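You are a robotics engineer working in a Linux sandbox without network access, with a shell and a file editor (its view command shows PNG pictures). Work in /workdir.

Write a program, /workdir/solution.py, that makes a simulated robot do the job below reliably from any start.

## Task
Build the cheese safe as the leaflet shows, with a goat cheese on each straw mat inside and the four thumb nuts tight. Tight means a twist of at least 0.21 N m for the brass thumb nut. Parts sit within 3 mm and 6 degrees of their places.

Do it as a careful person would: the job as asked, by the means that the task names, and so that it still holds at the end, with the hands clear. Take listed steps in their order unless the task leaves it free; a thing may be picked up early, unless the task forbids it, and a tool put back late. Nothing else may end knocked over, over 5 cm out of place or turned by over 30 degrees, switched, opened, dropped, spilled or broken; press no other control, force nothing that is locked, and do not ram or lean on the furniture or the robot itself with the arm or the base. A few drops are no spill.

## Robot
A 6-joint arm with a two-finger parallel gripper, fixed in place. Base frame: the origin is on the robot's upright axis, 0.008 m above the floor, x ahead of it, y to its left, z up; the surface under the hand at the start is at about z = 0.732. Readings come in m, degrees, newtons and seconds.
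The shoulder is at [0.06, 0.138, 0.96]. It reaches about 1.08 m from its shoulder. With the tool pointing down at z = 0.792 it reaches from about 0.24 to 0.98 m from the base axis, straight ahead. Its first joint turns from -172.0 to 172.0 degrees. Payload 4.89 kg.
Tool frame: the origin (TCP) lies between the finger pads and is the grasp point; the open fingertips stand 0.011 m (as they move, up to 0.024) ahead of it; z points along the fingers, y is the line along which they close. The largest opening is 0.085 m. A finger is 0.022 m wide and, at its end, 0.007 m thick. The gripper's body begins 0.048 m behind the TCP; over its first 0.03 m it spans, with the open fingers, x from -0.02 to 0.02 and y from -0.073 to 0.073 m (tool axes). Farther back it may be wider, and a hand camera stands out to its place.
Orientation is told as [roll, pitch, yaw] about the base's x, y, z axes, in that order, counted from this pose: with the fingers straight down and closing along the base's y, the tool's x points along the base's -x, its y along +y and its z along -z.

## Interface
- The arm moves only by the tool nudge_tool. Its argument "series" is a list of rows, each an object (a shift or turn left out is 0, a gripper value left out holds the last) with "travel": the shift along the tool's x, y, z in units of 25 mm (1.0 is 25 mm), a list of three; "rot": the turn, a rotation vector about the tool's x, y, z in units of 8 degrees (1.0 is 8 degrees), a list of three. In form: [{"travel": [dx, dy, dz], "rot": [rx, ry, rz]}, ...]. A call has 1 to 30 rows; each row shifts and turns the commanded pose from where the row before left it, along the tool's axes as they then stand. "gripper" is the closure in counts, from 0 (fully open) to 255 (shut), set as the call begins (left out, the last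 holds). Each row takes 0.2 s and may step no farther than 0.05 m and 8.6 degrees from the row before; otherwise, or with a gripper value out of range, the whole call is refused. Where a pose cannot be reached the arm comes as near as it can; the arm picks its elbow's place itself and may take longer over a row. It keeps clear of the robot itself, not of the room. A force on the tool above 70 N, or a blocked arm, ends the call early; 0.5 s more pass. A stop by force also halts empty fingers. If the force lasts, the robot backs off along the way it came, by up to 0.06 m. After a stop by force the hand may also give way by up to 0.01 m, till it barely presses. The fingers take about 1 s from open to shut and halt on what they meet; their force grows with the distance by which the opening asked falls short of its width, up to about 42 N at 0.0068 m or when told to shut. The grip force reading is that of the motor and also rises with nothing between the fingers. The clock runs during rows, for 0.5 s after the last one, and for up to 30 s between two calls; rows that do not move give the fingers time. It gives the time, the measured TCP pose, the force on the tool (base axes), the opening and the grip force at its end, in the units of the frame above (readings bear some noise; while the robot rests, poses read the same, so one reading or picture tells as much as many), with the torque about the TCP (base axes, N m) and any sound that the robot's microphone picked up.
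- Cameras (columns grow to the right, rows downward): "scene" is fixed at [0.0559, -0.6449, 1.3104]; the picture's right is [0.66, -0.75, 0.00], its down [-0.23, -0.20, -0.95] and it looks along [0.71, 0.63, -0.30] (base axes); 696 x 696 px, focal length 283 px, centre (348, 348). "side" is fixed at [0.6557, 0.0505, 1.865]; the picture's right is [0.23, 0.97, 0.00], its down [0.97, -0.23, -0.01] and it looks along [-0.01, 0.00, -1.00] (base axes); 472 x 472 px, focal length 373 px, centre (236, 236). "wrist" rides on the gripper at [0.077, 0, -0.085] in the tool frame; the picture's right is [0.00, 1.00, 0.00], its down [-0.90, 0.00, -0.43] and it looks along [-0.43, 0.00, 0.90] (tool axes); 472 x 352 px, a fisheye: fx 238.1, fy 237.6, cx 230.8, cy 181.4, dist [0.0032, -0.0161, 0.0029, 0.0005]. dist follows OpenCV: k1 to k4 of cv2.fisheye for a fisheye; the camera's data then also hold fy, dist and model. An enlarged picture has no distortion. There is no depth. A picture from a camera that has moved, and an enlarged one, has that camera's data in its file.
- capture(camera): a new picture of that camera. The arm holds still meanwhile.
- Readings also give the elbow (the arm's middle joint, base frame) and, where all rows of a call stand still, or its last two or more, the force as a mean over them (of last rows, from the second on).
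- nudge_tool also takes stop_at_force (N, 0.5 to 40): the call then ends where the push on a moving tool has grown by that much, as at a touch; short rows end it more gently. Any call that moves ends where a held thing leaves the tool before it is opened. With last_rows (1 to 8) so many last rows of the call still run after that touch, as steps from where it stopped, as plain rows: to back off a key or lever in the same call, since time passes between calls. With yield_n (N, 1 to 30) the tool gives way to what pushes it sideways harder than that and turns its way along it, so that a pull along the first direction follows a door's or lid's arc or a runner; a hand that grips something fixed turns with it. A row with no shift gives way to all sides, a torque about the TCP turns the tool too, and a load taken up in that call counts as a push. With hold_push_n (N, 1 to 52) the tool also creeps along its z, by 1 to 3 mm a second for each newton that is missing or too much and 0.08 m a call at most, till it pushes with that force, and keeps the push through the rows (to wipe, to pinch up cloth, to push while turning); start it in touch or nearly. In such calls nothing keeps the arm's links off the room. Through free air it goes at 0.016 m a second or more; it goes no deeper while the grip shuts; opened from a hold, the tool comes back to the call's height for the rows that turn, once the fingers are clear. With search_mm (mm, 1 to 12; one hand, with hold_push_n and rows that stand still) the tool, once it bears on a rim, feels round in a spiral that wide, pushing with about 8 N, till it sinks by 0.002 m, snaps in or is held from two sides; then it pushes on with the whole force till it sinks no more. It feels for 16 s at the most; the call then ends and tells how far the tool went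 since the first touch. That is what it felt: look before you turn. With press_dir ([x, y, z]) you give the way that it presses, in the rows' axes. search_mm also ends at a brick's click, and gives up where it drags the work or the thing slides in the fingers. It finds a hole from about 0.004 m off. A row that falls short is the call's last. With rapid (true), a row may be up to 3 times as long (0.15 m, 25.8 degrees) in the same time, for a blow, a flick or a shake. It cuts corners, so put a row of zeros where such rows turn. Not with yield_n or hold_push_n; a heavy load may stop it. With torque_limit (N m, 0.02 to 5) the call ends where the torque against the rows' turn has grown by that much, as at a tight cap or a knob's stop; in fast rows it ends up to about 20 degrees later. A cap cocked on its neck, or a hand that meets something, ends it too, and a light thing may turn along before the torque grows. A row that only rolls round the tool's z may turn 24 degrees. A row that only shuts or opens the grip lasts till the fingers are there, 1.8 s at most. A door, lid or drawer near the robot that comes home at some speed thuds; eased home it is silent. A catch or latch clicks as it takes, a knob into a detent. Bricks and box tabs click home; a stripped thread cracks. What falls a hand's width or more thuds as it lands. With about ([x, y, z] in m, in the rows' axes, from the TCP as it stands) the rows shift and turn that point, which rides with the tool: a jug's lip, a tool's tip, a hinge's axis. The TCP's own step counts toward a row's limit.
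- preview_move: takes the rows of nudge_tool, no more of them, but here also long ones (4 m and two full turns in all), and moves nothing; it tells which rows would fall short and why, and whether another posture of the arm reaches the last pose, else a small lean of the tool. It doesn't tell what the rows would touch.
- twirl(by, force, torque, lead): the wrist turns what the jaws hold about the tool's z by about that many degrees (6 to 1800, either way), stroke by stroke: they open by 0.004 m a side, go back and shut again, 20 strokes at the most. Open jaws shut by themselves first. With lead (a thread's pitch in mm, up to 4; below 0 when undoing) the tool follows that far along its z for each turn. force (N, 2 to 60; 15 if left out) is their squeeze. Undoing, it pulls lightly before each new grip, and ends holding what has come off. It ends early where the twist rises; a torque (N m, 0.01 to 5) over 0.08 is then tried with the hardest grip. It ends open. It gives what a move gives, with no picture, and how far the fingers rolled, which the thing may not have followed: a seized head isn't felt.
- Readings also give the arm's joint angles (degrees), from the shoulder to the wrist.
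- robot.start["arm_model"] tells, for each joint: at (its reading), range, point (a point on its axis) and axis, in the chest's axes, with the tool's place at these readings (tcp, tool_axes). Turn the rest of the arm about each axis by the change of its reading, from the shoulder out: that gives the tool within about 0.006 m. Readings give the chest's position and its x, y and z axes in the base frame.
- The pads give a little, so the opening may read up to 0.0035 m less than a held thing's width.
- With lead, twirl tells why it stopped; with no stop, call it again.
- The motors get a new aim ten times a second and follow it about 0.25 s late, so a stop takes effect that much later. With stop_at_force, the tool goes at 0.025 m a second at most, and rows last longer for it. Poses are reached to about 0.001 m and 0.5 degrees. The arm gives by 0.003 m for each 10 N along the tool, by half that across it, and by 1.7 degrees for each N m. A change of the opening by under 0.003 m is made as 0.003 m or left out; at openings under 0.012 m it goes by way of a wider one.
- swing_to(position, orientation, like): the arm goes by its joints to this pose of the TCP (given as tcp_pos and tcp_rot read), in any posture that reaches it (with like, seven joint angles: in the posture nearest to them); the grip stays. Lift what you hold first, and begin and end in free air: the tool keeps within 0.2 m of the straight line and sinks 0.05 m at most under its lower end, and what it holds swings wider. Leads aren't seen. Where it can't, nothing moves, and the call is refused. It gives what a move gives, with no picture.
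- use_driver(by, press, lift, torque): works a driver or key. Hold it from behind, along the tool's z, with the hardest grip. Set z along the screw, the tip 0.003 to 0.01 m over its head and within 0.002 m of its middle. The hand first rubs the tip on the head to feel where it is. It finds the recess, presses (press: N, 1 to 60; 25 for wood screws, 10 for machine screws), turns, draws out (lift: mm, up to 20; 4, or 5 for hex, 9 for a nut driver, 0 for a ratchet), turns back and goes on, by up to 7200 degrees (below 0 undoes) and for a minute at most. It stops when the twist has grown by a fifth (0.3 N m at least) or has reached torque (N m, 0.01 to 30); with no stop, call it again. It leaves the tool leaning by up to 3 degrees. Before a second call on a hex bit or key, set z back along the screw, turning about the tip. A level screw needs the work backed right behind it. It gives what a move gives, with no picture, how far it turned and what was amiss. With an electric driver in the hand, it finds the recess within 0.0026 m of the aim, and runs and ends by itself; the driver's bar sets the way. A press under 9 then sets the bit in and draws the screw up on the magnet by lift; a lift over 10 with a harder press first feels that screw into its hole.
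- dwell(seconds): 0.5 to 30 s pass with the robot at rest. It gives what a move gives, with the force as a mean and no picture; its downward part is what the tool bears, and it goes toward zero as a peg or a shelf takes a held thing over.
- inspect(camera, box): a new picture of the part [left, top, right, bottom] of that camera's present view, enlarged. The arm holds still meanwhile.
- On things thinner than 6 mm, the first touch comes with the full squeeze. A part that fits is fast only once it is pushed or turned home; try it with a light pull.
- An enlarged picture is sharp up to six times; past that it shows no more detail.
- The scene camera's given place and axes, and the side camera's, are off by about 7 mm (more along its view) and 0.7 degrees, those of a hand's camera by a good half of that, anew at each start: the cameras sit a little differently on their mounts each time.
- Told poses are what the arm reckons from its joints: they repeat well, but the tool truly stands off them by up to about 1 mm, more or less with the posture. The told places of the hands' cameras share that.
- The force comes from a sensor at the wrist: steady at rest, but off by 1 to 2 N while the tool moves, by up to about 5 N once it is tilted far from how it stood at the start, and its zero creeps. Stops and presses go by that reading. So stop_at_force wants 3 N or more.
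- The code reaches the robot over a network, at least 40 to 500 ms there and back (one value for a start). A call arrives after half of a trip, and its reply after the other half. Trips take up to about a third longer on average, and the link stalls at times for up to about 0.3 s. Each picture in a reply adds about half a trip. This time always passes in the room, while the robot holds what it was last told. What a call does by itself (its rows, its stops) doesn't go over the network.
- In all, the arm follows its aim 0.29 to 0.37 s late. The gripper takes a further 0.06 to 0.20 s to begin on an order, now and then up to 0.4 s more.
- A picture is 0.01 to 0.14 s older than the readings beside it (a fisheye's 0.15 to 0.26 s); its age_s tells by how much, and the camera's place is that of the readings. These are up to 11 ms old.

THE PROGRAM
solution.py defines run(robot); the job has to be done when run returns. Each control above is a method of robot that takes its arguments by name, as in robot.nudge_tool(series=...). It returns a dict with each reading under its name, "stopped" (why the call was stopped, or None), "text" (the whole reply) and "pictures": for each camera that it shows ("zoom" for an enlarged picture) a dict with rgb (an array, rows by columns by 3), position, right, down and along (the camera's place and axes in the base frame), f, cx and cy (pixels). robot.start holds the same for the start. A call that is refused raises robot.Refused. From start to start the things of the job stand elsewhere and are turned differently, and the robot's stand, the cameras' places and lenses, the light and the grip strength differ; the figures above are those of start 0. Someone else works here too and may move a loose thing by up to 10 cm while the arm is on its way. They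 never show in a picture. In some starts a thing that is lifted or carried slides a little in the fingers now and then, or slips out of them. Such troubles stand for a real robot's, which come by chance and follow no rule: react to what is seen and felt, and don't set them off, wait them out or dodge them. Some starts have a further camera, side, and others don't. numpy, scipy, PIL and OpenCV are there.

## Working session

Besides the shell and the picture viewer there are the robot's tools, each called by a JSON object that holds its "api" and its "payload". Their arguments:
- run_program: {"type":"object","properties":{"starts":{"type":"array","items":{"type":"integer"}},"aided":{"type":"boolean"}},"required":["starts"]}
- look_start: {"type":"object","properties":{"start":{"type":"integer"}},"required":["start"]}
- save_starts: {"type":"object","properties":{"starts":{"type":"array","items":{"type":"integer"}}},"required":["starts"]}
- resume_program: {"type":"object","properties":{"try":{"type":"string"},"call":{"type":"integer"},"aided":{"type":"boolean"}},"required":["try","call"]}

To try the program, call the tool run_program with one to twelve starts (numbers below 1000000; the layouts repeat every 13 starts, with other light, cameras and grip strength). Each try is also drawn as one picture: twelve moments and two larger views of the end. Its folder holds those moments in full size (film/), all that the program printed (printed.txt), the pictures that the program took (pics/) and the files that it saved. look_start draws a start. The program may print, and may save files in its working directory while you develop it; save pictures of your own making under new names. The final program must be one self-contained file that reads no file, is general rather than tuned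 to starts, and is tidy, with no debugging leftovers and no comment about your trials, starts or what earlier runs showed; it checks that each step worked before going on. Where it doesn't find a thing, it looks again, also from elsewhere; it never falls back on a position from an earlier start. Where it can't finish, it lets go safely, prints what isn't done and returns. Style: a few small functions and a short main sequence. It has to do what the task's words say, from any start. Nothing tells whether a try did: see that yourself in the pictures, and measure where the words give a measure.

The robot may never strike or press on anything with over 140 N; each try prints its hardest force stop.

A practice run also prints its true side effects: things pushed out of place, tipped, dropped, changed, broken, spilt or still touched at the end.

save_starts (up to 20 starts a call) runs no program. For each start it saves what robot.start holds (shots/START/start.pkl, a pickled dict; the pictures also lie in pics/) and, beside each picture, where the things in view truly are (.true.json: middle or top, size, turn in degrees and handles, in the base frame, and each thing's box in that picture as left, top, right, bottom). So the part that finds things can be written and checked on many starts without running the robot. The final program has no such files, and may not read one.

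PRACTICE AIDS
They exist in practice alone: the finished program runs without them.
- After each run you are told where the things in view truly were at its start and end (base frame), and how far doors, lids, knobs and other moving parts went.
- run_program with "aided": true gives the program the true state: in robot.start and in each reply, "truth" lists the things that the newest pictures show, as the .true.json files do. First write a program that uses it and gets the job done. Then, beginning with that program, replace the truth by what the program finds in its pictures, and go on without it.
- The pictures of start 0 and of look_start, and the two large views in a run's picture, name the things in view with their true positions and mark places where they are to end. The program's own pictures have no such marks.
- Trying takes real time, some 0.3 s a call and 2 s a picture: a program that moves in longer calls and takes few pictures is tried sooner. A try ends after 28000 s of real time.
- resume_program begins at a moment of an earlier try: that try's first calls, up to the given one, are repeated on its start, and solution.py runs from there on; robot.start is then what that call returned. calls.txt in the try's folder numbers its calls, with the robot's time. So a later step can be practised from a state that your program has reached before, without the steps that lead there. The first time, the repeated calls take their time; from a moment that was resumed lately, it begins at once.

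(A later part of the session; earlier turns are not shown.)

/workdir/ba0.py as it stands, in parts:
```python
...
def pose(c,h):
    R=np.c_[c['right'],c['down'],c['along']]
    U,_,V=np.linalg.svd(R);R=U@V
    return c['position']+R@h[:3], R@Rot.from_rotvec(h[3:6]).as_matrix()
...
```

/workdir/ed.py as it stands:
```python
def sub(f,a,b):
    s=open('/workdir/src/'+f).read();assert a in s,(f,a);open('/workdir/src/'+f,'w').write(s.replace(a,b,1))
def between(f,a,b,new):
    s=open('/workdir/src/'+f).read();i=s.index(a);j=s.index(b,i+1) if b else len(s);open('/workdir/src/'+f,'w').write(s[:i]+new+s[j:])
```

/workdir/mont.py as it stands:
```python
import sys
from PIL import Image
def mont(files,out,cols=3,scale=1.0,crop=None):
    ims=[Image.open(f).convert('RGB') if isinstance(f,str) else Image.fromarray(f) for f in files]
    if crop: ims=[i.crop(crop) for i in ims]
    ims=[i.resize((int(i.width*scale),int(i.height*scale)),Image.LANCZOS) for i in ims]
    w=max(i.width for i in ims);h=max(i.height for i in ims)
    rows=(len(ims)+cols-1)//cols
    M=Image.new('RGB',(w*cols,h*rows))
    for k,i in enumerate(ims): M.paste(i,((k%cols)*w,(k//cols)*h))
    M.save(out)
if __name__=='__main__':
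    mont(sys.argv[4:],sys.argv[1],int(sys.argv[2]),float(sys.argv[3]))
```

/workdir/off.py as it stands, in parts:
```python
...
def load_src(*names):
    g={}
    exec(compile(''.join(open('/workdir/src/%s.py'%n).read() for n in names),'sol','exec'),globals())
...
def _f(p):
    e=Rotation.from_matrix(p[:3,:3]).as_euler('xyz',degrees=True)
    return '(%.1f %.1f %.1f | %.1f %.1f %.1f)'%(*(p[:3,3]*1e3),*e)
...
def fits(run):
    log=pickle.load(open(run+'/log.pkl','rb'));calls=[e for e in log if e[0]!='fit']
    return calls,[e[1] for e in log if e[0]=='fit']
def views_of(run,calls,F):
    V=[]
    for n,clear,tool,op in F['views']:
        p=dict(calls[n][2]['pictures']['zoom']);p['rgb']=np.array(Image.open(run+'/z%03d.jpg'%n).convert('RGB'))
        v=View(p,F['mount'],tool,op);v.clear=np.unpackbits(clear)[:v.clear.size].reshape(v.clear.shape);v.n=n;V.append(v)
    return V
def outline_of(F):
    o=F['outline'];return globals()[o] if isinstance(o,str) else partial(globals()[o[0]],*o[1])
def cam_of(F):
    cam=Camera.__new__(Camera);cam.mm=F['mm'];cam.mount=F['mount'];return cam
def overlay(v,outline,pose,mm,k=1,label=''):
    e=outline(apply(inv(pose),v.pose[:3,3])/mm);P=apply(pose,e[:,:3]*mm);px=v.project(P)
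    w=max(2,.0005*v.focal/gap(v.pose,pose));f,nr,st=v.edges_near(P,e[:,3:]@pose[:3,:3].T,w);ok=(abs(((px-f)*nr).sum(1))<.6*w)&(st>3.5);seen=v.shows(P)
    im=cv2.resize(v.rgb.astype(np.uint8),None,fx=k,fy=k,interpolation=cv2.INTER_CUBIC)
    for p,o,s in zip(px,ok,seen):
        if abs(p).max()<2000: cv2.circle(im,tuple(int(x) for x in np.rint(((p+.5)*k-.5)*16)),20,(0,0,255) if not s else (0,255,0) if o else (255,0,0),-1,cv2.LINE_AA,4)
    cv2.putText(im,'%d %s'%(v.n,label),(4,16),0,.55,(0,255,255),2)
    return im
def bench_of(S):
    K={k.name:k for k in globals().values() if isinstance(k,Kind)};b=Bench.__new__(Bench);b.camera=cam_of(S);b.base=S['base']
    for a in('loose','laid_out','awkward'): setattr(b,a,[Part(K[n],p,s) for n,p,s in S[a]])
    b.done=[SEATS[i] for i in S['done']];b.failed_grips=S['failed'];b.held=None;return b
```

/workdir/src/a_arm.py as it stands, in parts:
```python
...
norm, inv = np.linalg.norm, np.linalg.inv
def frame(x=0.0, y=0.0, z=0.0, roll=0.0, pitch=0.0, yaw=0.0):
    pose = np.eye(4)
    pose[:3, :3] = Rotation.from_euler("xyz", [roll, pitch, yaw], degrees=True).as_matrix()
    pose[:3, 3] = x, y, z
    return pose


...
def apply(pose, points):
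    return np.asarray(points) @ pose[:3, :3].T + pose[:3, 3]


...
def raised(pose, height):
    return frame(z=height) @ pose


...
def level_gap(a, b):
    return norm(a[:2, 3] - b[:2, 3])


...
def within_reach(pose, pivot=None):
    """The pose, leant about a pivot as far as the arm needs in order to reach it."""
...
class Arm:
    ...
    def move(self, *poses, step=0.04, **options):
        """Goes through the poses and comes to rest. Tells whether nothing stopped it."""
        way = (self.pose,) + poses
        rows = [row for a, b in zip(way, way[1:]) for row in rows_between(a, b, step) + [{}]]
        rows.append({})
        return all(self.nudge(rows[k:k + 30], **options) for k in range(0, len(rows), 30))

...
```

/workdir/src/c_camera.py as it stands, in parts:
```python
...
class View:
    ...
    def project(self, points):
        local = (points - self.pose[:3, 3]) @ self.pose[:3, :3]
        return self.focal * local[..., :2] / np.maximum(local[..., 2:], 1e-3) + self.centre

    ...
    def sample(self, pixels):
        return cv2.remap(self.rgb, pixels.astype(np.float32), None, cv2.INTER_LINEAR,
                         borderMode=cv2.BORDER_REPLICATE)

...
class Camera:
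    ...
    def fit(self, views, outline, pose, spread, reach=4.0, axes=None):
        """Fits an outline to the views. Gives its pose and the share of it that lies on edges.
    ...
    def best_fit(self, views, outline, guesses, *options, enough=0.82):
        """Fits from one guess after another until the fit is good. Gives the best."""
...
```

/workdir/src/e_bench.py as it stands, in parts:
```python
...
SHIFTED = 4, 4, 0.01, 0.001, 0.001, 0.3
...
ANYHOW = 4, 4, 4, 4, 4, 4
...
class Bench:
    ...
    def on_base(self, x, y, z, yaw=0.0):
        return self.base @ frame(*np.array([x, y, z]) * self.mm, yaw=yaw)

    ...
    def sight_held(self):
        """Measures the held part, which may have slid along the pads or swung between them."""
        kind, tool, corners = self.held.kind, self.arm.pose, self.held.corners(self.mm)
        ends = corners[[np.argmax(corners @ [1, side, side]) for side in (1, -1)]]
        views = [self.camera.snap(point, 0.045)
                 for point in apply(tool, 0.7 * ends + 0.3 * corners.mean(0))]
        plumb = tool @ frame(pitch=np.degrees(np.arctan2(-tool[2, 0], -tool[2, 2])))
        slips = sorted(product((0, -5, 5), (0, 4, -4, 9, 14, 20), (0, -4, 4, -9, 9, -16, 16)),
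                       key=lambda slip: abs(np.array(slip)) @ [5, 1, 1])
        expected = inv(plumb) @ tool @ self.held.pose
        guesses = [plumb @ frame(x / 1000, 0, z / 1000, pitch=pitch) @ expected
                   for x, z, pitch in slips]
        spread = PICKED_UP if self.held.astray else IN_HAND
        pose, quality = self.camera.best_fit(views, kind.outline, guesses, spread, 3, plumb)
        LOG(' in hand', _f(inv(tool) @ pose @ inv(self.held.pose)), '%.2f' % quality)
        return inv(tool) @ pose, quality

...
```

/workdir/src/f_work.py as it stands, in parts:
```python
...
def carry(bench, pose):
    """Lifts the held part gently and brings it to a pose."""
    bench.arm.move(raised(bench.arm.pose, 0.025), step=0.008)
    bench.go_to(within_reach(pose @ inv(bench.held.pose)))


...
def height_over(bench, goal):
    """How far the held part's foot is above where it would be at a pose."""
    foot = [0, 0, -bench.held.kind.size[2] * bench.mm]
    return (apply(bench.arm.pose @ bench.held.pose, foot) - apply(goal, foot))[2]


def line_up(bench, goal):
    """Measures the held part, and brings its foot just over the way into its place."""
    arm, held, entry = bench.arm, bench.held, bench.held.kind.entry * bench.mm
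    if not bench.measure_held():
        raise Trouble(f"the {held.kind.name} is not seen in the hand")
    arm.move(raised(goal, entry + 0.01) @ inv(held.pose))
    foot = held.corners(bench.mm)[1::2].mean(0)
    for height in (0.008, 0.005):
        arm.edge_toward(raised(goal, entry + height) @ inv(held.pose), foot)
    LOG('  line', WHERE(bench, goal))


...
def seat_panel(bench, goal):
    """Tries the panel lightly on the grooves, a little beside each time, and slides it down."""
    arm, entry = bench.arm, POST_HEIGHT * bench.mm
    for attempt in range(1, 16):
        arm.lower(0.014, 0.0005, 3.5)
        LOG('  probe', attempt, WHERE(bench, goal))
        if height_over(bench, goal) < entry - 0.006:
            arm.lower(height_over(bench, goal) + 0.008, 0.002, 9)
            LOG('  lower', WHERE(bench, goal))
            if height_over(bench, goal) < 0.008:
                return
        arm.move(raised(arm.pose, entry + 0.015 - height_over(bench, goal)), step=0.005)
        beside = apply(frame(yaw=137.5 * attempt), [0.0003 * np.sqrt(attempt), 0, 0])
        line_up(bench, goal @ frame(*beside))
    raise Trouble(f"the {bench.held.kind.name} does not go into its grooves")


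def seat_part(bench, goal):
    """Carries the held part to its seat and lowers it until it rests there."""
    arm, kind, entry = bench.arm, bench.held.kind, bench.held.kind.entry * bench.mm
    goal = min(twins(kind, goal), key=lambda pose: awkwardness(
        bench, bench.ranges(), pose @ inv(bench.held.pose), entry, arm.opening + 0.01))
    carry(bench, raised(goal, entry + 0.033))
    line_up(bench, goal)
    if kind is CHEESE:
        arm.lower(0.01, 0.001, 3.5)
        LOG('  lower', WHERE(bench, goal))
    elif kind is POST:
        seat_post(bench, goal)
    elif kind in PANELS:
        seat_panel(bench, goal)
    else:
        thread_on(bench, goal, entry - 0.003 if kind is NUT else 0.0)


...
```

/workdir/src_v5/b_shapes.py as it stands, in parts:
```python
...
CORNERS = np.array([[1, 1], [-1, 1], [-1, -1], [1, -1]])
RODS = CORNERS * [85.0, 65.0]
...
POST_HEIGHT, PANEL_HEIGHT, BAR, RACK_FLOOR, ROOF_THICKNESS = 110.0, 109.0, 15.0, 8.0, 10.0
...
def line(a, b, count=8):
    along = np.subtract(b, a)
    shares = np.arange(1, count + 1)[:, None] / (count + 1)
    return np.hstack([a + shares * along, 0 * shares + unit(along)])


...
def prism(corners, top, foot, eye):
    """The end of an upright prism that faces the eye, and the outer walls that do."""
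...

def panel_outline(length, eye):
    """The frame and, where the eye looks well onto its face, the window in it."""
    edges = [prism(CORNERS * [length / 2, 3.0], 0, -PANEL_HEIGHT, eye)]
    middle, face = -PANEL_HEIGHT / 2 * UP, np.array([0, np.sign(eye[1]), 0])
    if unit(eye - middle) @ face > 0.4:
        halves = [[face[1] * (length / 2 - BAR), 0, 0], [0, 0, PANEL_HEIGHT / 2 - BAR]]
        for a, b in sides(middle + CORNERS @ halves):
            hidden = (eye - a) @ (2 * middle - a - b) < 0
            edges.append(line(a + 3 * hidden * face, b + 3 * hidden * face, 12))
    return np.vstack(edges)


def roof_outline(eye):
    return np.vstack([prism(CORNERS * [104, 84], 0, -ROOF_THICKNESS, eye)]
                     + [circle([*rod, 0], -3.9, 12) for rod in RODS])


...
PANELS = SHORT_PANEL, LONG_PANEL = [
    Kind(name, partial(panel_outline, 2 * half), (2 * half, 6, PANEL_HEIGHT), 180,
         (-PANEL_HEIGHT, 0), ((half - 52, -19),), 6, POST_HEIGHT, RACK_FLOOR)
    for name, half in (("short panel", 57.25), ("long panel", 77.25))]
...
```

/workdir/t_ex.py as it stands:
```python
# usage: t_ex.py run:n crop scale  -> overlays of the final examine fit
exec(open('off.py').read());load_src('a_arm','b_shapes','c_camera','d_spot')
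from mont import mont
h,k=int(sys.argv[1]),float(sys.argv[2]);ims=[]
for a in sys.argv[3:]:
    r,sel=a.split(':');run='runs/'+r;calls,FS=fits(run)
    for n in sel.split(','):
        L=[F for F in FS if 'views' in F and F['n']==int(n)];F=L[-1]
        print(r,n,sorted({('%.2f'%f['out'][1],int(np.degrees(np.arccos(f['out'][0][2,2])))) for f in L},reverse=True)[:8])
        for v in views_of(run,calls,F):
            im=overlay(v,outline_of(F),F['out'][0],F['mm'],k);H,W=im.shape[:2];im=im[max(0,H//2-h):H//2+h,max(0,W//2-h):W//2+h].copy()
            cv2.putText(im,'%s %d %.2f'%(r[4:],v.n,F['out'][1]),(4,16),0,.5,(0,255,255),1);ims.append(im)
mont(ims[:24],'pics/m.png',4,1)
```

```bash
cd /workdir && cat > t_ang.py <<'E'
exec(open('off.py').read());load_src('a_arm','b_shapes','c_camera','d_spot','e_bench')
from mont import mont
run='runs/039_start229';calls,FS=fits(run)
P=[F for F in FS if F['who']=='plan'][0];b=bench_of(P['state']);ims=[]
S={F['n']:F for F in FS if F['who']=='sight' and F['outline']=='rod_outline'}
for n in (32,34,465,467):
    F=S[n];v=views_of(run,calls,F)[0];k=np.argmin([level_gap(F['pose'],b.on_base(*r,0)) for r in RODS]);z=4 if n<100 else 110
    g=b.on_base(*RODS[k],z,180+90*k);s=np.arange(-20,20,.1)
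    pts=apply(g,np.dstack(np.meshgrid(s,-s,[0.]))*b.mm);im=v.sample(v.project(pts)).astype(np.uint8)
    for x in(70,330):
        for y in range(70,331,20): im[y,x]=im[x,y]=(255,0,0)
    ims.append(im)
mont(ims,'pics/m.png',4,1)
E
python3 t_ang.py
```

```text
(no output)
```

View /workdir/pics/m.png

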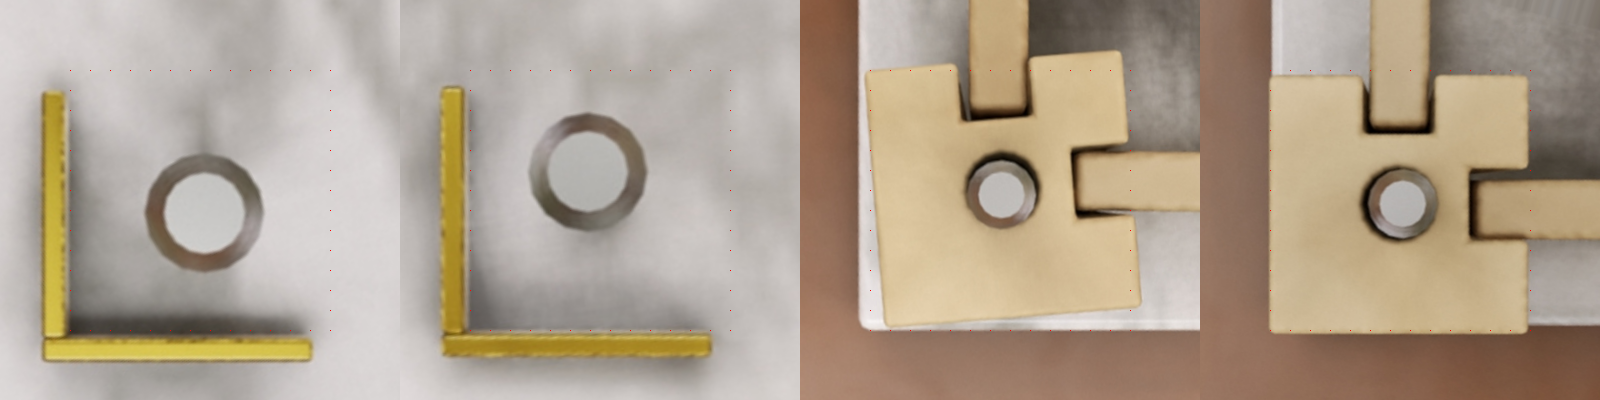

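```bash
cd /workdir && python3 t_ex.py 200 0.8 039_start228:435,437,446,453,457,470 && python3 -c "
from PIL import Image
im=Image.open('/workdir/pics/m.png');print(im.size)"
```

```text
039_start228 435 [('0.92', 1)]
039_start228 437 [('0.99', 2)]
039_start228 446 [('0.93', 1)]
039_start228 453 [('0.82', 12), ('0.80', 14), ('0.80', 9), ('0.80', 3), ('0.78', 15), ('0.75', 6), ('0.74', 2), ('0.73', 2)]
039_start228 457 [('0.78', 21), ('0.78', 15), ('0.78', 14), ('0.78', 13), ('0.78', 11), ('0.78', 10), ('0.78', 9), ('0.78', 7)]
039_start228 470 [('0.82', 9), ('0.78', 5), ('0.70', 8), ('0.70', 6), ('0.70', 4), ('0.70', 3), ('0.70', 2), ('0.70', 1)]
(1512, 1134)
```

View /workdir/pics/m.png

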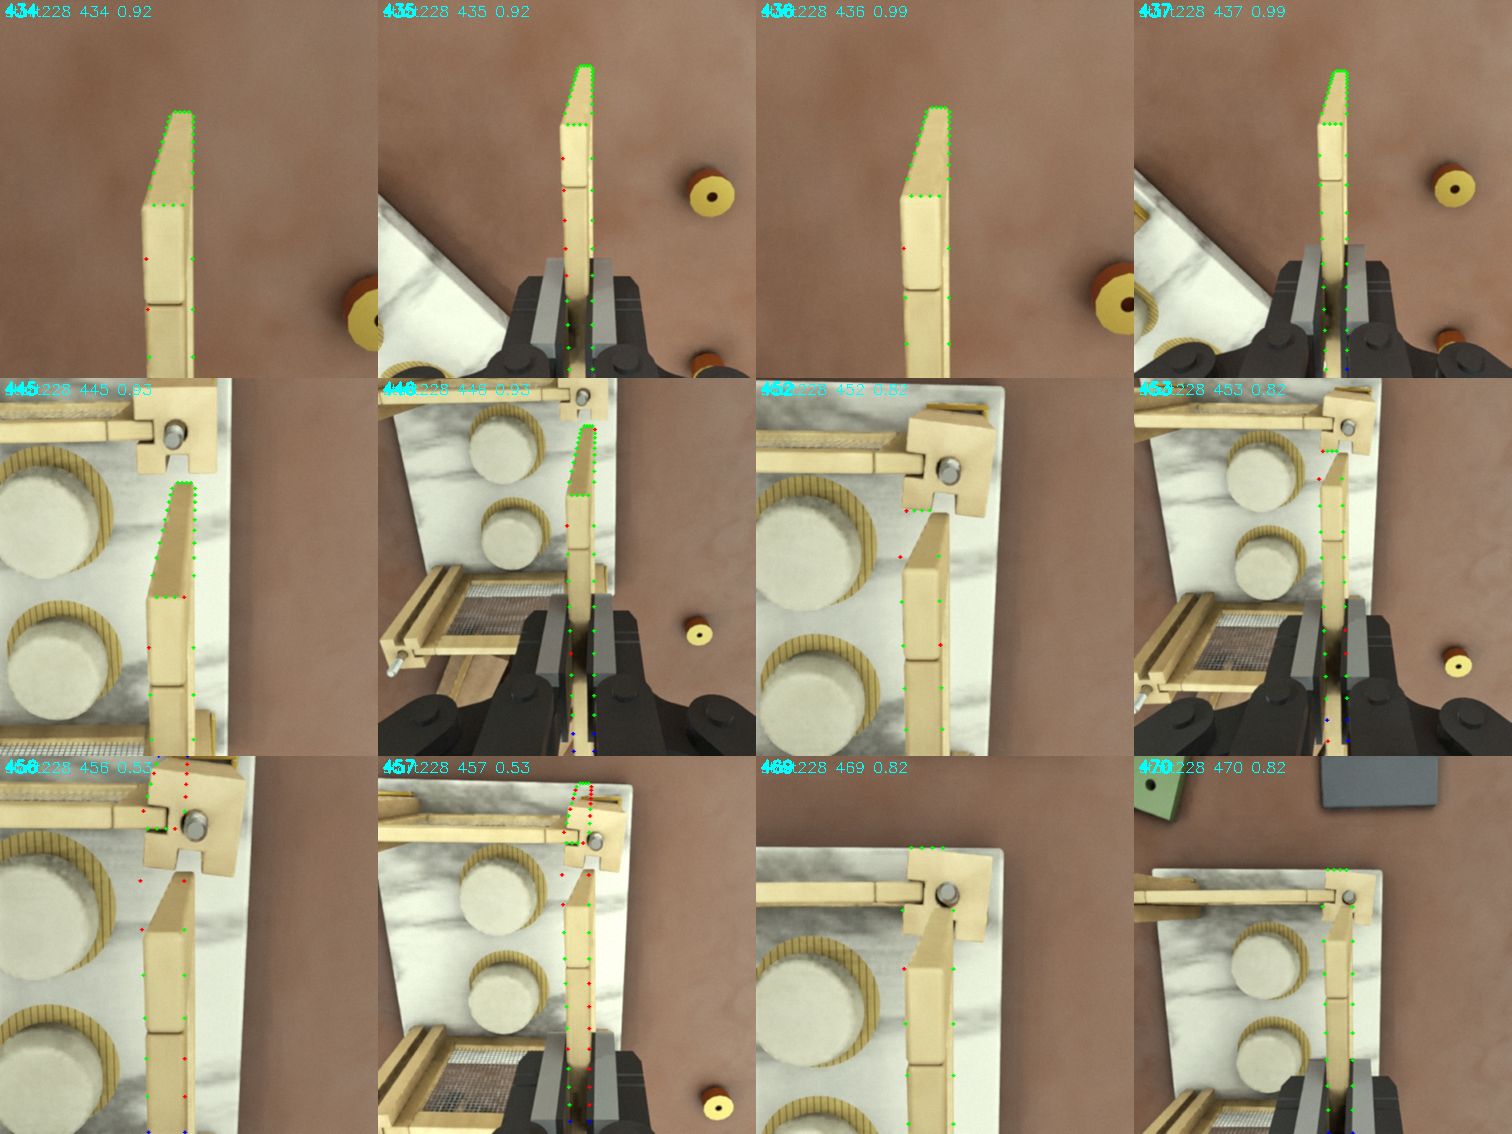

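```bash
cd /workdir && cat > t_held.py <<'E'
exec(open('off.py').read());load_src('a_arm','b_shapes','c_camera','d_spot','e_bench')
import re
def cases(pats):
    for run in sorted(sum([glob.glob('runs/'+a) for a in pats],[])):
        calls,FS=fits(run);txt=open(run+'/dev.txt').read().split('\n');first={}
        for F in FS:
            if F['who']=='sight_held' and not isinstance(F['outline'],str): first.setdefault(F['n'],F)
        for n,F in first.items():
            i=[k for k,l in enumerate(txt) if l.startswith('%d/'%n) and 'in hand' in l][0]
            prev=[l for l in txt[:i] if '[nudge' not in l][-1];nxt=[l for l in txt[i+1:i+9] if '[nudge' not in l]
            z=None
            if len(nxt)>3 and 'lower' in nxt[2] and 'sight' in nxt[3]: z=float(re.findall(r'-?\d+\.\d+',nxt[2])[2])
            yield run,calls,F,'shut' in prev,z
def held_fit(run,calls,F,outline=None,enough=0.82):
    V=views_of(run,calls,F);plumb=F['axes'];expected=inv(plumb)@F['pose']
    slips = sorted(product((0, -5, 5), (0, 4, -4, 9, 14, 20), (0, -4, 4, -9, 9, -16, 16)),key=lambda slip: abs(np.array(slip)) @ [5, 1, 1])
    G=[plumb @ frame(x / 1000, 0, z / 1000, pitch=pitch) @ expected for x, z, pitch in slips]
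    p,q=cam_of(F).best_fit(V,outline or outline_of(F),G,F['spread'],3,plumb,enough=enough)
    return p,q,inv(plumb)@p@inv(expected),V
if __name__=='__main__':
    last=''
    for run,calls,F,fresh,z in cases(sys.argv[1:]):
        if not fresh: continue
        p,q,d,V=held_fit(run,calls,F);eye=apply(inv(p),V[0].pose[:3,3])/F['mm']
        if run!=last: print('\n'+run[-3:],end=' ');last=run
        print('| y%.1f z%5.1f %5s q%.2f'%(abs(eye[1]),d[2,3]*1e3,z and '%.1f'%z,q),end=' ')
E
python3 t_held.py '038_*' '039_*'
```

```text
204 | y0.9 z  1.7  -2.4 q0.99 | y0.8 z  3.9  -0.1 q0.93 | y0.8 z  0.2   0.4 q0.97 | y0.9 z  0.8  -2.2 q0.94 
206 | y1.1 z  0.8  -1.0 q0.95 | y1.4 z -2.8   1.8 q0.91 | y1.0 z  1.9  -2.0 q0.97 | y1.1 z  0.4  -0.8 q0.93 
212 | y2.5 z  0.6  -2.7 q0.96 | y2.5 z  0.9  -1.6 q0.91 | y2.5 z  1.0  -1.4 q0.94 | y2.6 z  1.0  -1.7 q0.95 
213 | y0.6 z  1.6  -2.9 q0.96 | y1.2 z -4.4  None q0.85 | y0.6 z  0.0  -1.2 q0.97 | y0.5 z -1.7  None q0.89 
214 | y2.1 z  1.6  -1.4 q0.91 | y2.0 z -0.9   0.2 q0.91 | y2.1 z  1.3  -1.1 q0.94 | y1.9 z  2.2  -1.3 q0.92 
215 | y0.1 z  0.1  -0.6 q0.87 | y0.4 z  0.5  -1.2 q0.94 | y0.3 z  0.6  -1.6 q0.88 | y0.4 z  0.3  -1.4 q0.91 
216 | y0.0 z -0.2  -0.5 q0.90 | y0.1 z -0.3  -0.3 q0.94 | y0.1 z  0.3   3.7 q0.93 | y0.0 z  0.6  -1.4 q0.93 
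217 | y0.4 z  1.0  -1.6 q0.83 | y0.9 z -0.1  -0.6 q0.88 | y0.3 z  0.6  -1.1 q0.92 | y0.3 z  1.7  -2.2 q0.94 
218 | y1.7 z  1.2  -1.7 q0.93 | y1.7 z  0.7  -1.2 q0.91 | y1.6 z  0.7  -0.6 q0.95 | y1.6 z  0.3  -1.2 q0.97 
219 | y0.5 z  3.7  None q0.89 | y0.1 z  1.0  -1.0 q0.93 | y0.0 z  0.4  -1.1 q0.97 | y0.0 z -0.6  -1.1 q0.93 
220 | y0.0 z  2.1  -1.9 q0.95 | y0.0 z  1.3  -1.5 q0.97 | y0.1 z  2.3  -2.3 q1.00 | y0.2 z  3.0  None q0.88 
221 | y2.8 z  0.8  -1.9 q0.93 | y2.6 z  1.2  -3.1 q0.96 | y2.6 z  1.0  -1.7 q0.93 | y2.5 z  0.7  None q0.94 
222 | y4.3 z -1.2   0.5 q0.84 | y4.7 z  1.8  None q0.83 | y4.1 z -0.4   0.3 q0.85 | y4.0 z -2.6   1.8 q0.84 
223 | y1.5 z  2.5  -2.9 q0.99 | y1.6 z  0.6  -1.1 q0.93 | y1.6 z  0.8  -1.7 q0.96 | y1.6 z  2.1  -3.3 q0.97 
224 | y0.5 z  0.2  -1.1 q0.92 | y0.6 z  1.3  -2.0 q0.97 | y0.5 z  0.7  -1.4 q0.99 | y0.4 z  1.0  -2.1 q0.96 
225 | y2.3 z  0.5  -1.4 q0.92 | y2.4 z  0.7  -1.3 q0.91 | y2.3 z  1.1  -1.8 q0.97 | y2.3 z  1.6  -1.9 q0.94 
226 | y1.1 z  2.6  -3.4 q0.95 | y0.8 z  1.5  -2.1 q0.92 | y0.9 z  1.2  -1.8 q0.93 | y1.0 z -0.0  -1.5 q0.97 
227 | y2.8 z  2.0  -3.0 q0.91 | y2.8 z  1.3  -1.7 q0.95 | y2.9 z -0.4  -1.7 q0.96 | y3.4 z  2.7  -1.7 q0.83 
228 | y5.6 z -1.0  -0.9 q0.83 | y6.6 z  2.2  None q0.83 | y3.5 z -2.0  None q0.93 | y4.2 z -4.1  None q0.86 | y5.6 z  3.7  -3.9 q0.91 
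229 | y2.0 z 28.5  None q0.95 | y1.2 z  1.2  -1.7 q0.97 | y0.9 z -0.4   1.2 q0.89 | y1.4 z  3.1  -2.4 q0.97 
230 | y1.0 z  2.8  -3.2 q0.96 | y0.9 z  4.9  None q0.95 | y1.0 z  1.1  -1.7 q0.93 | y1.0 z  1.6  -2.2 q0.95 
231 | y1.5 z  0.4  -1.4 q0.90 | y1.4 z  1.0  -1.7 q0.95 | y1.6 z -0.1  -0.1 q0.93 | y1.3 z -0.3  -1.0 q0.90 
232 | y2.5 z  0.4  -0.7 q0.89 | y2.5 z  0.5  -2.2 q0.95 | y2.4 z  1.9  -2.6 q0.94 | y2.5 z -0.1  -2.7 q0.94 
233 | y1.6 z 25.2  None q0.83 | y0.5 z  0.7  -0.8 q0.89 | y0.8 z -0.9   2.4 q0.88 | y0.4 z  0.8  -1.1 q0.93 
```

```bash
cd /workdir && python3 rec.py "039_start229" 319 345 -v | cut -c1-130;  python3 rec.py "039_start233" 200 330 -v | grep -A14 -m1 "take short" | cut -c1-130; cat > t_h2.py <<'E'
exec(open('t_held.py').read().split("if __name__")[0])
from mont import mont
ims=[]
for run,calls,F,fresh,z in cases(['039_start229','039_start233','039_start230','038_start213','039_start222']):
    if not fresh: continue
    p,q,d,V=held_fit(run,calls,F)
    if abs(d[2,3])>.004 or '222' in run and z is None: ims+=[overlay(v,outline_of(F),p,F['mm'],1,'%s z%.1f'%(run[-3:],d[2,3]*1e3))[:,130:340] for v in V]
mont(ims,'pics/m.png',10,1)
E
python3 t_h2.py
```

```text
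== 039_start229
319 sight post (0.5 0.4 -0.3|0.0 0.0 -0.4) 0.93 
319 grooves 0.03 0.49 0.15 span 109.01
321 plan 7 (674 537 850|-180 -0.0 -109) (-5.0 0.0 -5.0|180 0.0 180) 6 False
325 take short panel (676 542 855|-0.3 -0.1 71) (0.1 -0.3 0.0|-0.3 -0.1 -0.1) 0.97 
327 down True (0.6 0.1 0.6|-0.3 -0.1 0.1) [0.4 0.3 1. ]
328 shut 0.0055 0.0057 23.0 [0.1 0. 1.1]
332 in hand (0.5 0.1 29|0.4 0.9 -0.4) 0.95
334 in hand (0.0 -0.2 0.1|-0.0 0.0 0.2) 0.94
337 line (0.8 0.1 109|-0.2 -0.1 0.2) F[0.2 0.1 0.5] 
339 probe 1 (0.5 -0.1 95|-0.2 -0.1 0.2) F[ 0.2 -0.1 0.5] 
341 [nudge_tool] STOP ['stopped in row 24: force']
341 lower (2.5 0.6 -5.1|-0.2 -0.1 0.2) F[-0.1 -0. 0.6] 
345 sight short panel (0.1 0.6 0.9|0.0 -0.0 0.1) 0.98 
345 fill short panel 7
215 take short panel (657 459 848|0.1 0.1 119) (0.1 0.4 -0.5|0.1 0.1 -0.0) 1.00 
217 down True (-0.2 -0.3 0.3|0.2 0.1 0.2) [0.1 0. 0.5]
218 shut 0.006 0.0061 31.0 [-0.2 0.1 0.9]
222 in hand (0.3 0.0 26|-0.7 1.3 -0.3) 0.84
224 in hand (0.0 -0.2 5.1|0.0 -0.2 0.3) 0.90
227 line (-0.2 0.6 117|0.3 -0.1 0.1) F[-0.4 -0.4 0.5] 
229 probe 1 (-0.2 0.5 101|0.3 -0.1 0.1) F[-1.1 -0.5 0.6] 
231 lower (1.5 -0.3 -6.7|0.4 0.2 0.1) F[-1.3 0.2 4. ] 
235 sight short panel (-1.1 0.8 0.6|-0.0 0.0 0.2) 1.00 
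235 fill short panel 7
237 sight rod (-1.1 0.0 -0.1|-0.0 -0.0 0.0) 1.00 
239 sight rod (-0.9 -0.3 0.1|-0.0 0.0 -0.0) 0.99 
239 track (694 243 749|0.1 -0.1 97)
241 sight post (0.2 -0.3 0.5|-0.0 0.0 0.1) 0.97 
243 sight post (-0.1 -0.5 -0.2|0.0 -0.0 -0.1) 0.93 
```

View /workdir/pics/m.png

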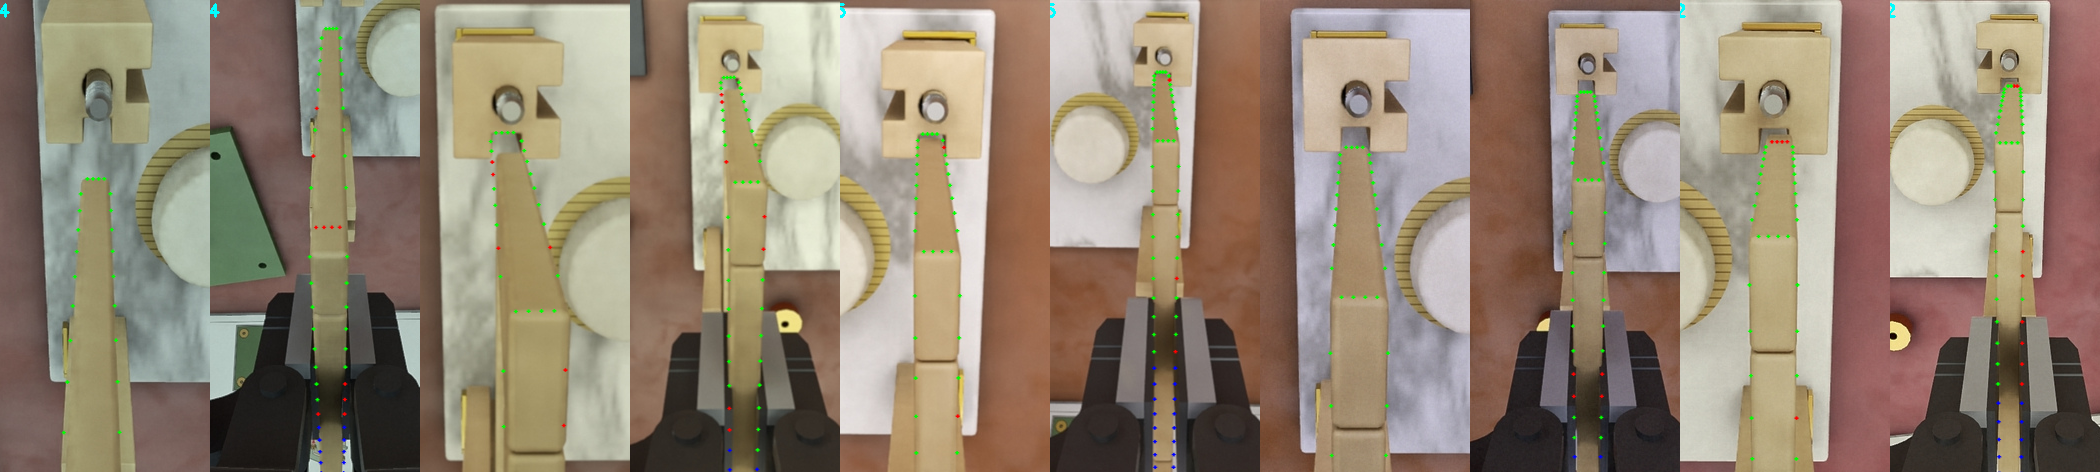

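```bash
cd /workdir && cat > t_h3.py <<'E'
exec(open('t_held.py').read().split("if __name__")[0])
def edge_on(length,eye,joint=1,both=0,nl=21):
    if abs(eye[1])>0.08*eye[2]+3 or eye[2]<0: return panel_outline(length,eye)
    half,H=length/2,PANEL_HEIGHT;E=[]
    for s in(1,-1):
        wall=s*eye[1]>3
        for z in ([0,-H] if both and wall else [-H*wall]): E.append(line([s*half,3*s,z],[-s*half,3*s,z],nl))
        E.append(line([s*half,-3*s,0],[s*half,3*s,0],4))
        if joint: E.append(line([s*(half-BAR),-3*s,0],[s*(half-BAR),3*s,0],4))
        if s*eye[0]>half-25:
            E.append(line([s*half,-3*s,-H],[s*half,3*s,-H],8))
            E+=[line([s*half,3*t,0],[s*half,3*t,-H],9) for t in(1,-1) if t*eye[1]<3]
    return np.vstack(E)
VAR={'old':(None,.82),'sil':(dict(joint=0),.82),'sil+joint':({},.82),'sil+joint.9':({},.9),'both+joint.9':(dict(both=1),.9)}
def one(pat):
    out=[]
    for run,calls,F,fresh,z in cases([pat]):
        if not fresh: continue
        R={}
        for k,(o,en) in VAR.items():
            p,q,d,V=held_fit(run,calls,F,o is not None and partial(edge_on,*F['outline'][1],**o),en)
            foot=np.array([0,0,-PANEL_HEIGHT*F['mm']]);f=(apply(inv(F['axes'])@p,foot)-apply(inv(F['axes'])@F['pose'],foot))*1e3
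            R[k]=(*f,q)
        out.append((run[5:],F['n'],abs(apply(inv(p),V[0].pose[:3,3])[1])/F['mm'],z,R))
    return out
from multiprocessing import Pool
if __name__=='__main__':
    A=sum(Pool(2).map(one,[r[5:] for r in sorted(glob.glob('runs/03[89]_*'))],1),[]);pickle.dump(A,open('/tmp/h3.pkl','wb'))
    for k in VAR:
        M=np.array([a[4][k] for a in A]);ok=np.array([a[3] is not None for a in A]);e=np.array([a[4][k][2]-a[4]['old'][2]-a[3]-.7 for a in A if a[3] is not None])
        print(k,'zerr %.2f +- %.2f max %.1f'%(e.mean(),e.std(),abs(e).max()),'x mean %.2f sd %.2f y sd %.2f'%(M[ok,0].mean(),M[ok,0].std(),M[ok,1].std()),'q',np.percentile(M[:,3],[0,10,50]).round(2))
    for a in A:
        if a[2]>3.2 or a[3] is None: print(a[0][-3:],a[1],'%.1f'%a[2],a[3],*['| %.1f %.1f %.1f %.2f'%a[4][k] for k in VAR])
E
time python3 t_h3.py
```

```text
old zerr 0.63 +- 1.24 max 4.4 x mean 0.19 sd 1.07 y sd 0.32 q [0.83 0.85 0.93]
sil zerr 0.64 +- 1.18 max 4.4 x mean 0.18 sd 1.06 y sd 0.39 q [0.82 0.89 0.94]
sil+joint zerr 0.36 +- 0.97 max 3.9 x mean 0.22 sd 1.06 y sd 0.33 q [0.82 0.86 0.94]
sil+joint.9 zerr 0.54 +- 1.39 max 6.5 x mean 0.20 sd 1.15 y sd 0.33 q [0.9  0.91 0.94]
both+joint.9 zerr 0.58 +- 1.44 max 6.5 x mean 0.26 sd 1.37 y sd 0.32 q [0.88 0.91 0.94]
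213 361 0.5 None | -3.3 0.4 -4.8 0.85 | -3.4 0.5 -4.8 0.87 | -3.4 0.5 -4.8 0.83 | -3.0 -0.0 -3.0 0.91 | -3.0 -0.0 -3.0 0.91
213 429 0.5 None | 2.5 -0.5 -1.0 0.89 | 4.9 -0.3 0.9 0.92 | 4.9 -0.3 0.8 0.92 | 4.9 -0.3 0.8 0.92 | 4.9 -0.3 0.8 0.92
219 222 0.2 None | 4.3 -1.0 3.9 0.89 | 4.2 -1.1 3.9 0.85 | 0.0 -0.1 0.4 0.89 | 0.1 -0.1 -0.1 0.92 | 0.1 -0.1 -0.1 0.92
220 333 0.2 None | 3.9 -0.2 3.9 0.88 | 4.0 -0.2 3.9 0.88 | 4.0 -0.2 3.5 0.88 | 0.6 -0.2 1.7 0.96 | 0.6 -0.2 1.7 0.96
221 317 2.5 None | -0.6 -0.0 0.6 0.94 | -0.6 -0.0 0.6 0.94 | -0.6 -0.0 0.6 0.95 | -0.6 -0.0 0.6 0.95 | -0.6 -0.0 0.6 0.95
222 223 4.4 0.5 | 0.0 -0.1 -1.2 0.84 | -0.1 -0.1 -0.6 0.99 | -0.1 -0.1 -0.8 0.99 | -0.1 -0.1 -0.8 0.99 | -0.1 -0.1 -0.9 0.95
222 255 4.3 None | 4.3 -1.1 2.0 0.83 | 0.2 -0.6 -0.0 0.99 | 0.2 -0.6 -0.5 0.97 | 0.2 -0.6 -0.5 0.97 | 0.2 -0.6 -0.7 0.96
222 297 4.2 0.32 | 2.7 0.3 0.3 0.85 | 2.7 0.1 0.5 0.92 | 2.7 0.2 0.1 0.94 | 2.7 0.2 0.1 0.94 | 2.7 0.1 0.1 0.93
222 329 4.3 1.81 | -0.1 0.2 -2.7 0.84 | -0.3 0.1 -0.5 0.95 | -0.5 0.1 0.8 1.00 | -0.5 0.1 0.8 1.00 | -0.2 0.1 -1.4 0.91
228 300 5.0 -0.86 | -0.1 0.3 -1.0 0.83 | -0.3 -0.4 0.2 0.97 | -0.2 -0.4 -0.4 0.97 | -0.2 -0.4 -0.4 0.97 | -0.2 -0.4 -0.6 0.93
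228 332 4.9 None | 4.2 1.2 2.3 0.83 | -0.8 -0.6 -0.4 0.95 | -0.8 -0.6 -0.4 0.95 | -0.8 -0.6 -0.4 0.95 | -0.8 -0.6 -0.6 0.95
228 446 5.0 None | -0.5 0.3 -2.7 0.93 | -1.5 -0.1 3.4 0.95 | -2.4 -0.1 9.5 0.98 | -2.4 -0.1 9.5 0.98 | -2.4 -0.1 9.4 0.96
228 588 4.9 None | 1.0 -0.6 -4.3 0.86 | 0.2 -0.0 1.6 0.96 | 0.3 -0.0 0.7 0.96 | 0.3 -0.0 0.7 0.96 | 0.3 0.0 0.5 0.91
228 655 5.6 -3.85 | -0.5 -0.7 3.8 0.91 | -0.1 -0.2 0.9 0.96 | 0.0 -0.2 0.1 0.97 | 0.0 -0.2 0.1 0.97 | -0.2 -0.2 1.9 0.88
229 332 1.8 None | 2.0 -0.5 28.6 0.95 | 2.0 -0.5 28.6 0.94 | 2.2 -0.5 26.7 0.83 | 2.5 -0.4 23.7 0.92 | 2.5 -0.4 23.7 0.92
230 309 0.9 None | 1.7 -0.2 5.0 0.95 | 1.7 -0.2 4.9 0.91 | 1.7 -0.2 4.7 0.93 | 1.7 -0.2 4.7 0.93 | 1.7 -0.2 4.7 0.93
233 222 3.2 None | -0.6 1.1 25.1 0.83 | 0.4 1.4 22.4 0.85 | 0.3 1.4 22.8 0.82 | 0.1 1.1 24.8 0.93 | -22.0 2.9 15.9 0.93
real	0m14.194s
user	0m26.152s
sys	0m0.271s
```

```bash
cd /workdir && python3 - <<'E'
from ed import *
sub('b_shapes.py','''def panel_outline(length, eye):
    """The frame and, where the eye looks well onto its face, the window in it."""
''','''def panel_edge_on(half, eye):
    """A panel from close above: its silhouette, and the ends and the joints of its top bar."""
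    edges, foot = [], -PANEL_HEIGHT
    for side in (1, -1):
        x, y, z = side * half, side * 3.0, foot * (side * eye[1] > 3)
        edges += [line([x, y, z], [-x, y, z], 21), line([x, -y, 0], [x, y, 0], 4),
                  line([x - side * BAR, -y, 0], [x - side * BAR, y, 0], 4)]
        if side * eye[0] > half - 25:
            edges.append(line([x, -y, foot], [x, y, foot]))
            edges += [line([x, 3 * face, 0], [x, 3 * face, foot], 9)
                      for face in (1, -1) if face * eye[1] < 3]
    return np.vstack(edges)


def panel_outline(length, eye):
    """The frame and, where the eye looks well onto its face, the window in it."""
    if abs(eye[1]) < 12 and 40 < eye[2] < 150:
        return panel_edge_on(length / 2, eye)
''')
E
cat > t_h4.py <<'E'
exec(open('off.py').read());load_src('a_arm','b_shapes','c_camera','d_spot','e_bench')
A=[]
for run in sorted(glob.glob('runs/03[89]_*')):
    calls,FS=fits(run);L=[F for F in FS if F['who']=='look_again' and not isinstance(F['outline'],str)]
    for F,G in zip(L[::2],L[1::2]):
        V=views_of(run,calls,F);c=cam_of(F);p,_=c.fit(V,outline_of(F),F['pose'],ANYHOW);p,q=c.fit(V[1:],outline_of(F),p,SHIFTED,2)
        d=inv(G['out'][0])@p;A.append((G['out'][1],q,*d[:3,3]*1e3))
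        if min(q,G['out'][1])<.85 or abs(d[:3,3]).max()>.001: print(run[-3:],F['n'],'%.2f %.2f'%A[-1][:2],_f(d),np.round(apply(inv(p),V[1].pose[:3,3])/c.mm))
A=np.array(A);print(A.mean(0),A.std(0))
E
python3 t_h4.py
```

```text
214 214 1.00 0.99 (0.4 -0.0 -2.0 | 0.0 0.1 0.0) [-79.   2. 115.]
222 290 0.98 0.98 (1.2 0.4 -5.9 | 0.3 0.3 0.2) [-103.   -3.  125.]
228 293 0.94 0.99 (-0.1 0.0 -1.0 | -0.5 -0.2 -0.1) [-84.   3. 135.]
228 325 0.85 0.84 (0.1 -0.1 -0.1 | -0.6 0.0 0.1) [-87.   3. 131.]
228 380 0.94 0.84 (0.0 -0.0 -0.6 | -0.8 -0.1 -0.2) [-107.    2.  132.]
229 424 0.67 0.76 (-0.0 -0.0 0.4 | -1.2 0.3 0.1) [-105.   -4.  117.]
232 248 1.00 1.00 (-0.3 -0.0 1.5 | -0.2 1.4 0.0) [-83.  -2. 116.]
232 312 0.97 0.92 (1.2 0.1 -4.0 | 0.4 0.3 0.1) [-113.   -3.  113.]
[ 0.98111524  0.97801088  0.00977665  0.00460065 -0.27582955] [0.04114859 0.03628408 0.23987588 0.04388596 0.80137291]
```

```bash
cd /workdir && python3 - <<'E'
from ed import *
between('b_shapes.py','def panel_edge_on(half, eye):','    edges = [prism(CORNERS * [length / 2, 3.0]','''def panel_outline(length, eye):
    """The frame and, where the eye looks well onto its face, the window in it."""
''')
sub('b_shapes.py','''def roof_outline(eye):''','''def held_panel_outline(length, eye):
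    """A panel edge on: its silhouette, and the ends and the joints of its top bar."""
    if eye[2] < 40:
        return panel_outline(length, eye)
    edges, foot = [], -PANEL_HEIGHT
    for side in (1, -1):
        x, y, z = side * length / 2, side * 3.0, foot * (side * eye[1] > 3)
        edges += [line([x, y, z], [-x, y, z], 21), line([x, -y, 0], [x, y, 0], 4),
                  line([x - side * BAR, -y, 0], [x - side * BAR, y, 0], 4)]
        if side * eye[0] > length / 2 - 25:
            edges.append(line([x, -y, foot], [x, y, foot]))
            edges += [line([x, 3 * face, 0], [x, 3 * face, foot], 9)
                      for face in (1, -1) if face * eye[1] < 3]
    return np.vstack(edges)


def roof_outline(eye):''')
sub('e_bench.py','''        pose, quality = self.camera.best_fit(views, kind.outline, guesses, spread, 3, plumb)
''','''        outline, enough = kind.outline, 0.82
        if kind in PANELS:
            outline, enough = partial(held_panel_outline, kind.size[0]), 0.88
        pose, quality = self.camera.best_fit(views, outline, guesses, spread, 3, plumb,
                                             enough=enough)
''')
sub('f_work.py','''        arm.move(raised(arm.pose, entry + 0.015 - height_over(bench, goal)), step=0.005)
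''','''        arm.move(raised(arm.pose, entry + 0.015 - height_over(bench, goal)), step=0.005)
        arm.move(within_reach(over_seat(bench, goal) @ inv(bench.held.pose)))
''')
sub('f_work.py','''    carry(bench, raised(goal, entry + 0.033))
''','''    carry(bench, over_seat(bench, goal))
''')
sub('f_work.py','''def line_up(bench, goal):''','''def over_seat(bench, goal):
    """Where the held part is measured. A panel's foot has to stand out from the grooves below."""
    kind = bench.held.kind
    return raised(goal, kind.entry * bench.mm + (0.1 if kind in PANELS else 0.033))


def line_up(bench, goal):''')
E
cat > t_h5.py <<'E'
exec(open('t_held.py').read().split("if __name__")[0])
from mont import mont
ims=[];held=None
for run,calls,F,fresh,z in cases(['039_start228']):
    if not 430<F['n']<520: continue
    tool=F['views'][0][2]
    if held is not None and not fresh: F['pose']=tool@held
    p,q,d,V=held_fit(run,calls,F,partial(held_panel_outline,*F['outline'][1]),.88)
    if q>.6: held=inv(tool)@p
    print(F['n'],_f(held),'%.2f'%q);ims+=[overlay(v,partial(held_panel_outline,*F['outline'][1]),p,F['mm'],1)[:,150:290] for v in V[1:]]
mont(ims[:14],'pics/m.png',14,1)
E
python3 t_h5.py
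```

```text
435 (-18.9 -0.5 5.9 | -179.9 1.0 -179.9) 0.99
437 (-19.0 -0.5 5.9 | -179.8 1.0 -179.9) 0.99
446 (-24.6 -0.6 5.2 | -179.7 0.5 -179.7) 0.98
453 (-22.4 -0.8 4.8 | -179.3 7.0 -179.5) 0.98
455 (-22.4 -0.7 4.8 | -179.4 7.0 -179.6) 0.97
457 (-22.3 -0.7 4.5 | -179.4 7.0 -179.5) 0.97
464 (-22.7 -1.0 5.2 | -179.6 6.7 -179.7) 0.91
466 (-22.4 -1.0 4.6 | -179.6 6.8 -179.6) 0.91
468 (-22.6 -0.9 4.9 | -179.6 6.7 -179.7) 0.90
470 (-21.7 -0.7 1.7 | -179.7 6.9 -179.6) 0.92
477 (-19.2 -0.7 2.5 | -179.6 6.6 -179.7) 0.98
484 (-19.8 -0.4 3.5 | -179.8 3.2 -179.8) 0.96
486 (-18.7 -0.5 -6.2 | 179.5 15.2 -179.8) 0.90
488 (-18.5 -0.4 -6.8 | 179.4 15.2 -179.9) 0.90
497 (-18.2 -0.3 1.3 | -179.9 6.8 -180.0) 0.94
499 (-18.1 -0.5 1.2 | -179.7 6.8 -179.9) 0.93
508 (-16.3 -0.7 -0.8 | -179.7 10.9 -179.7) 0.96
513 (-16.2 -0.6 -1.0 | -179.6 10.7 -179.7) 0.97
515 (-15.7 -0.3 -3.4 | -179.8 13.1 -180.0) 0.90
```

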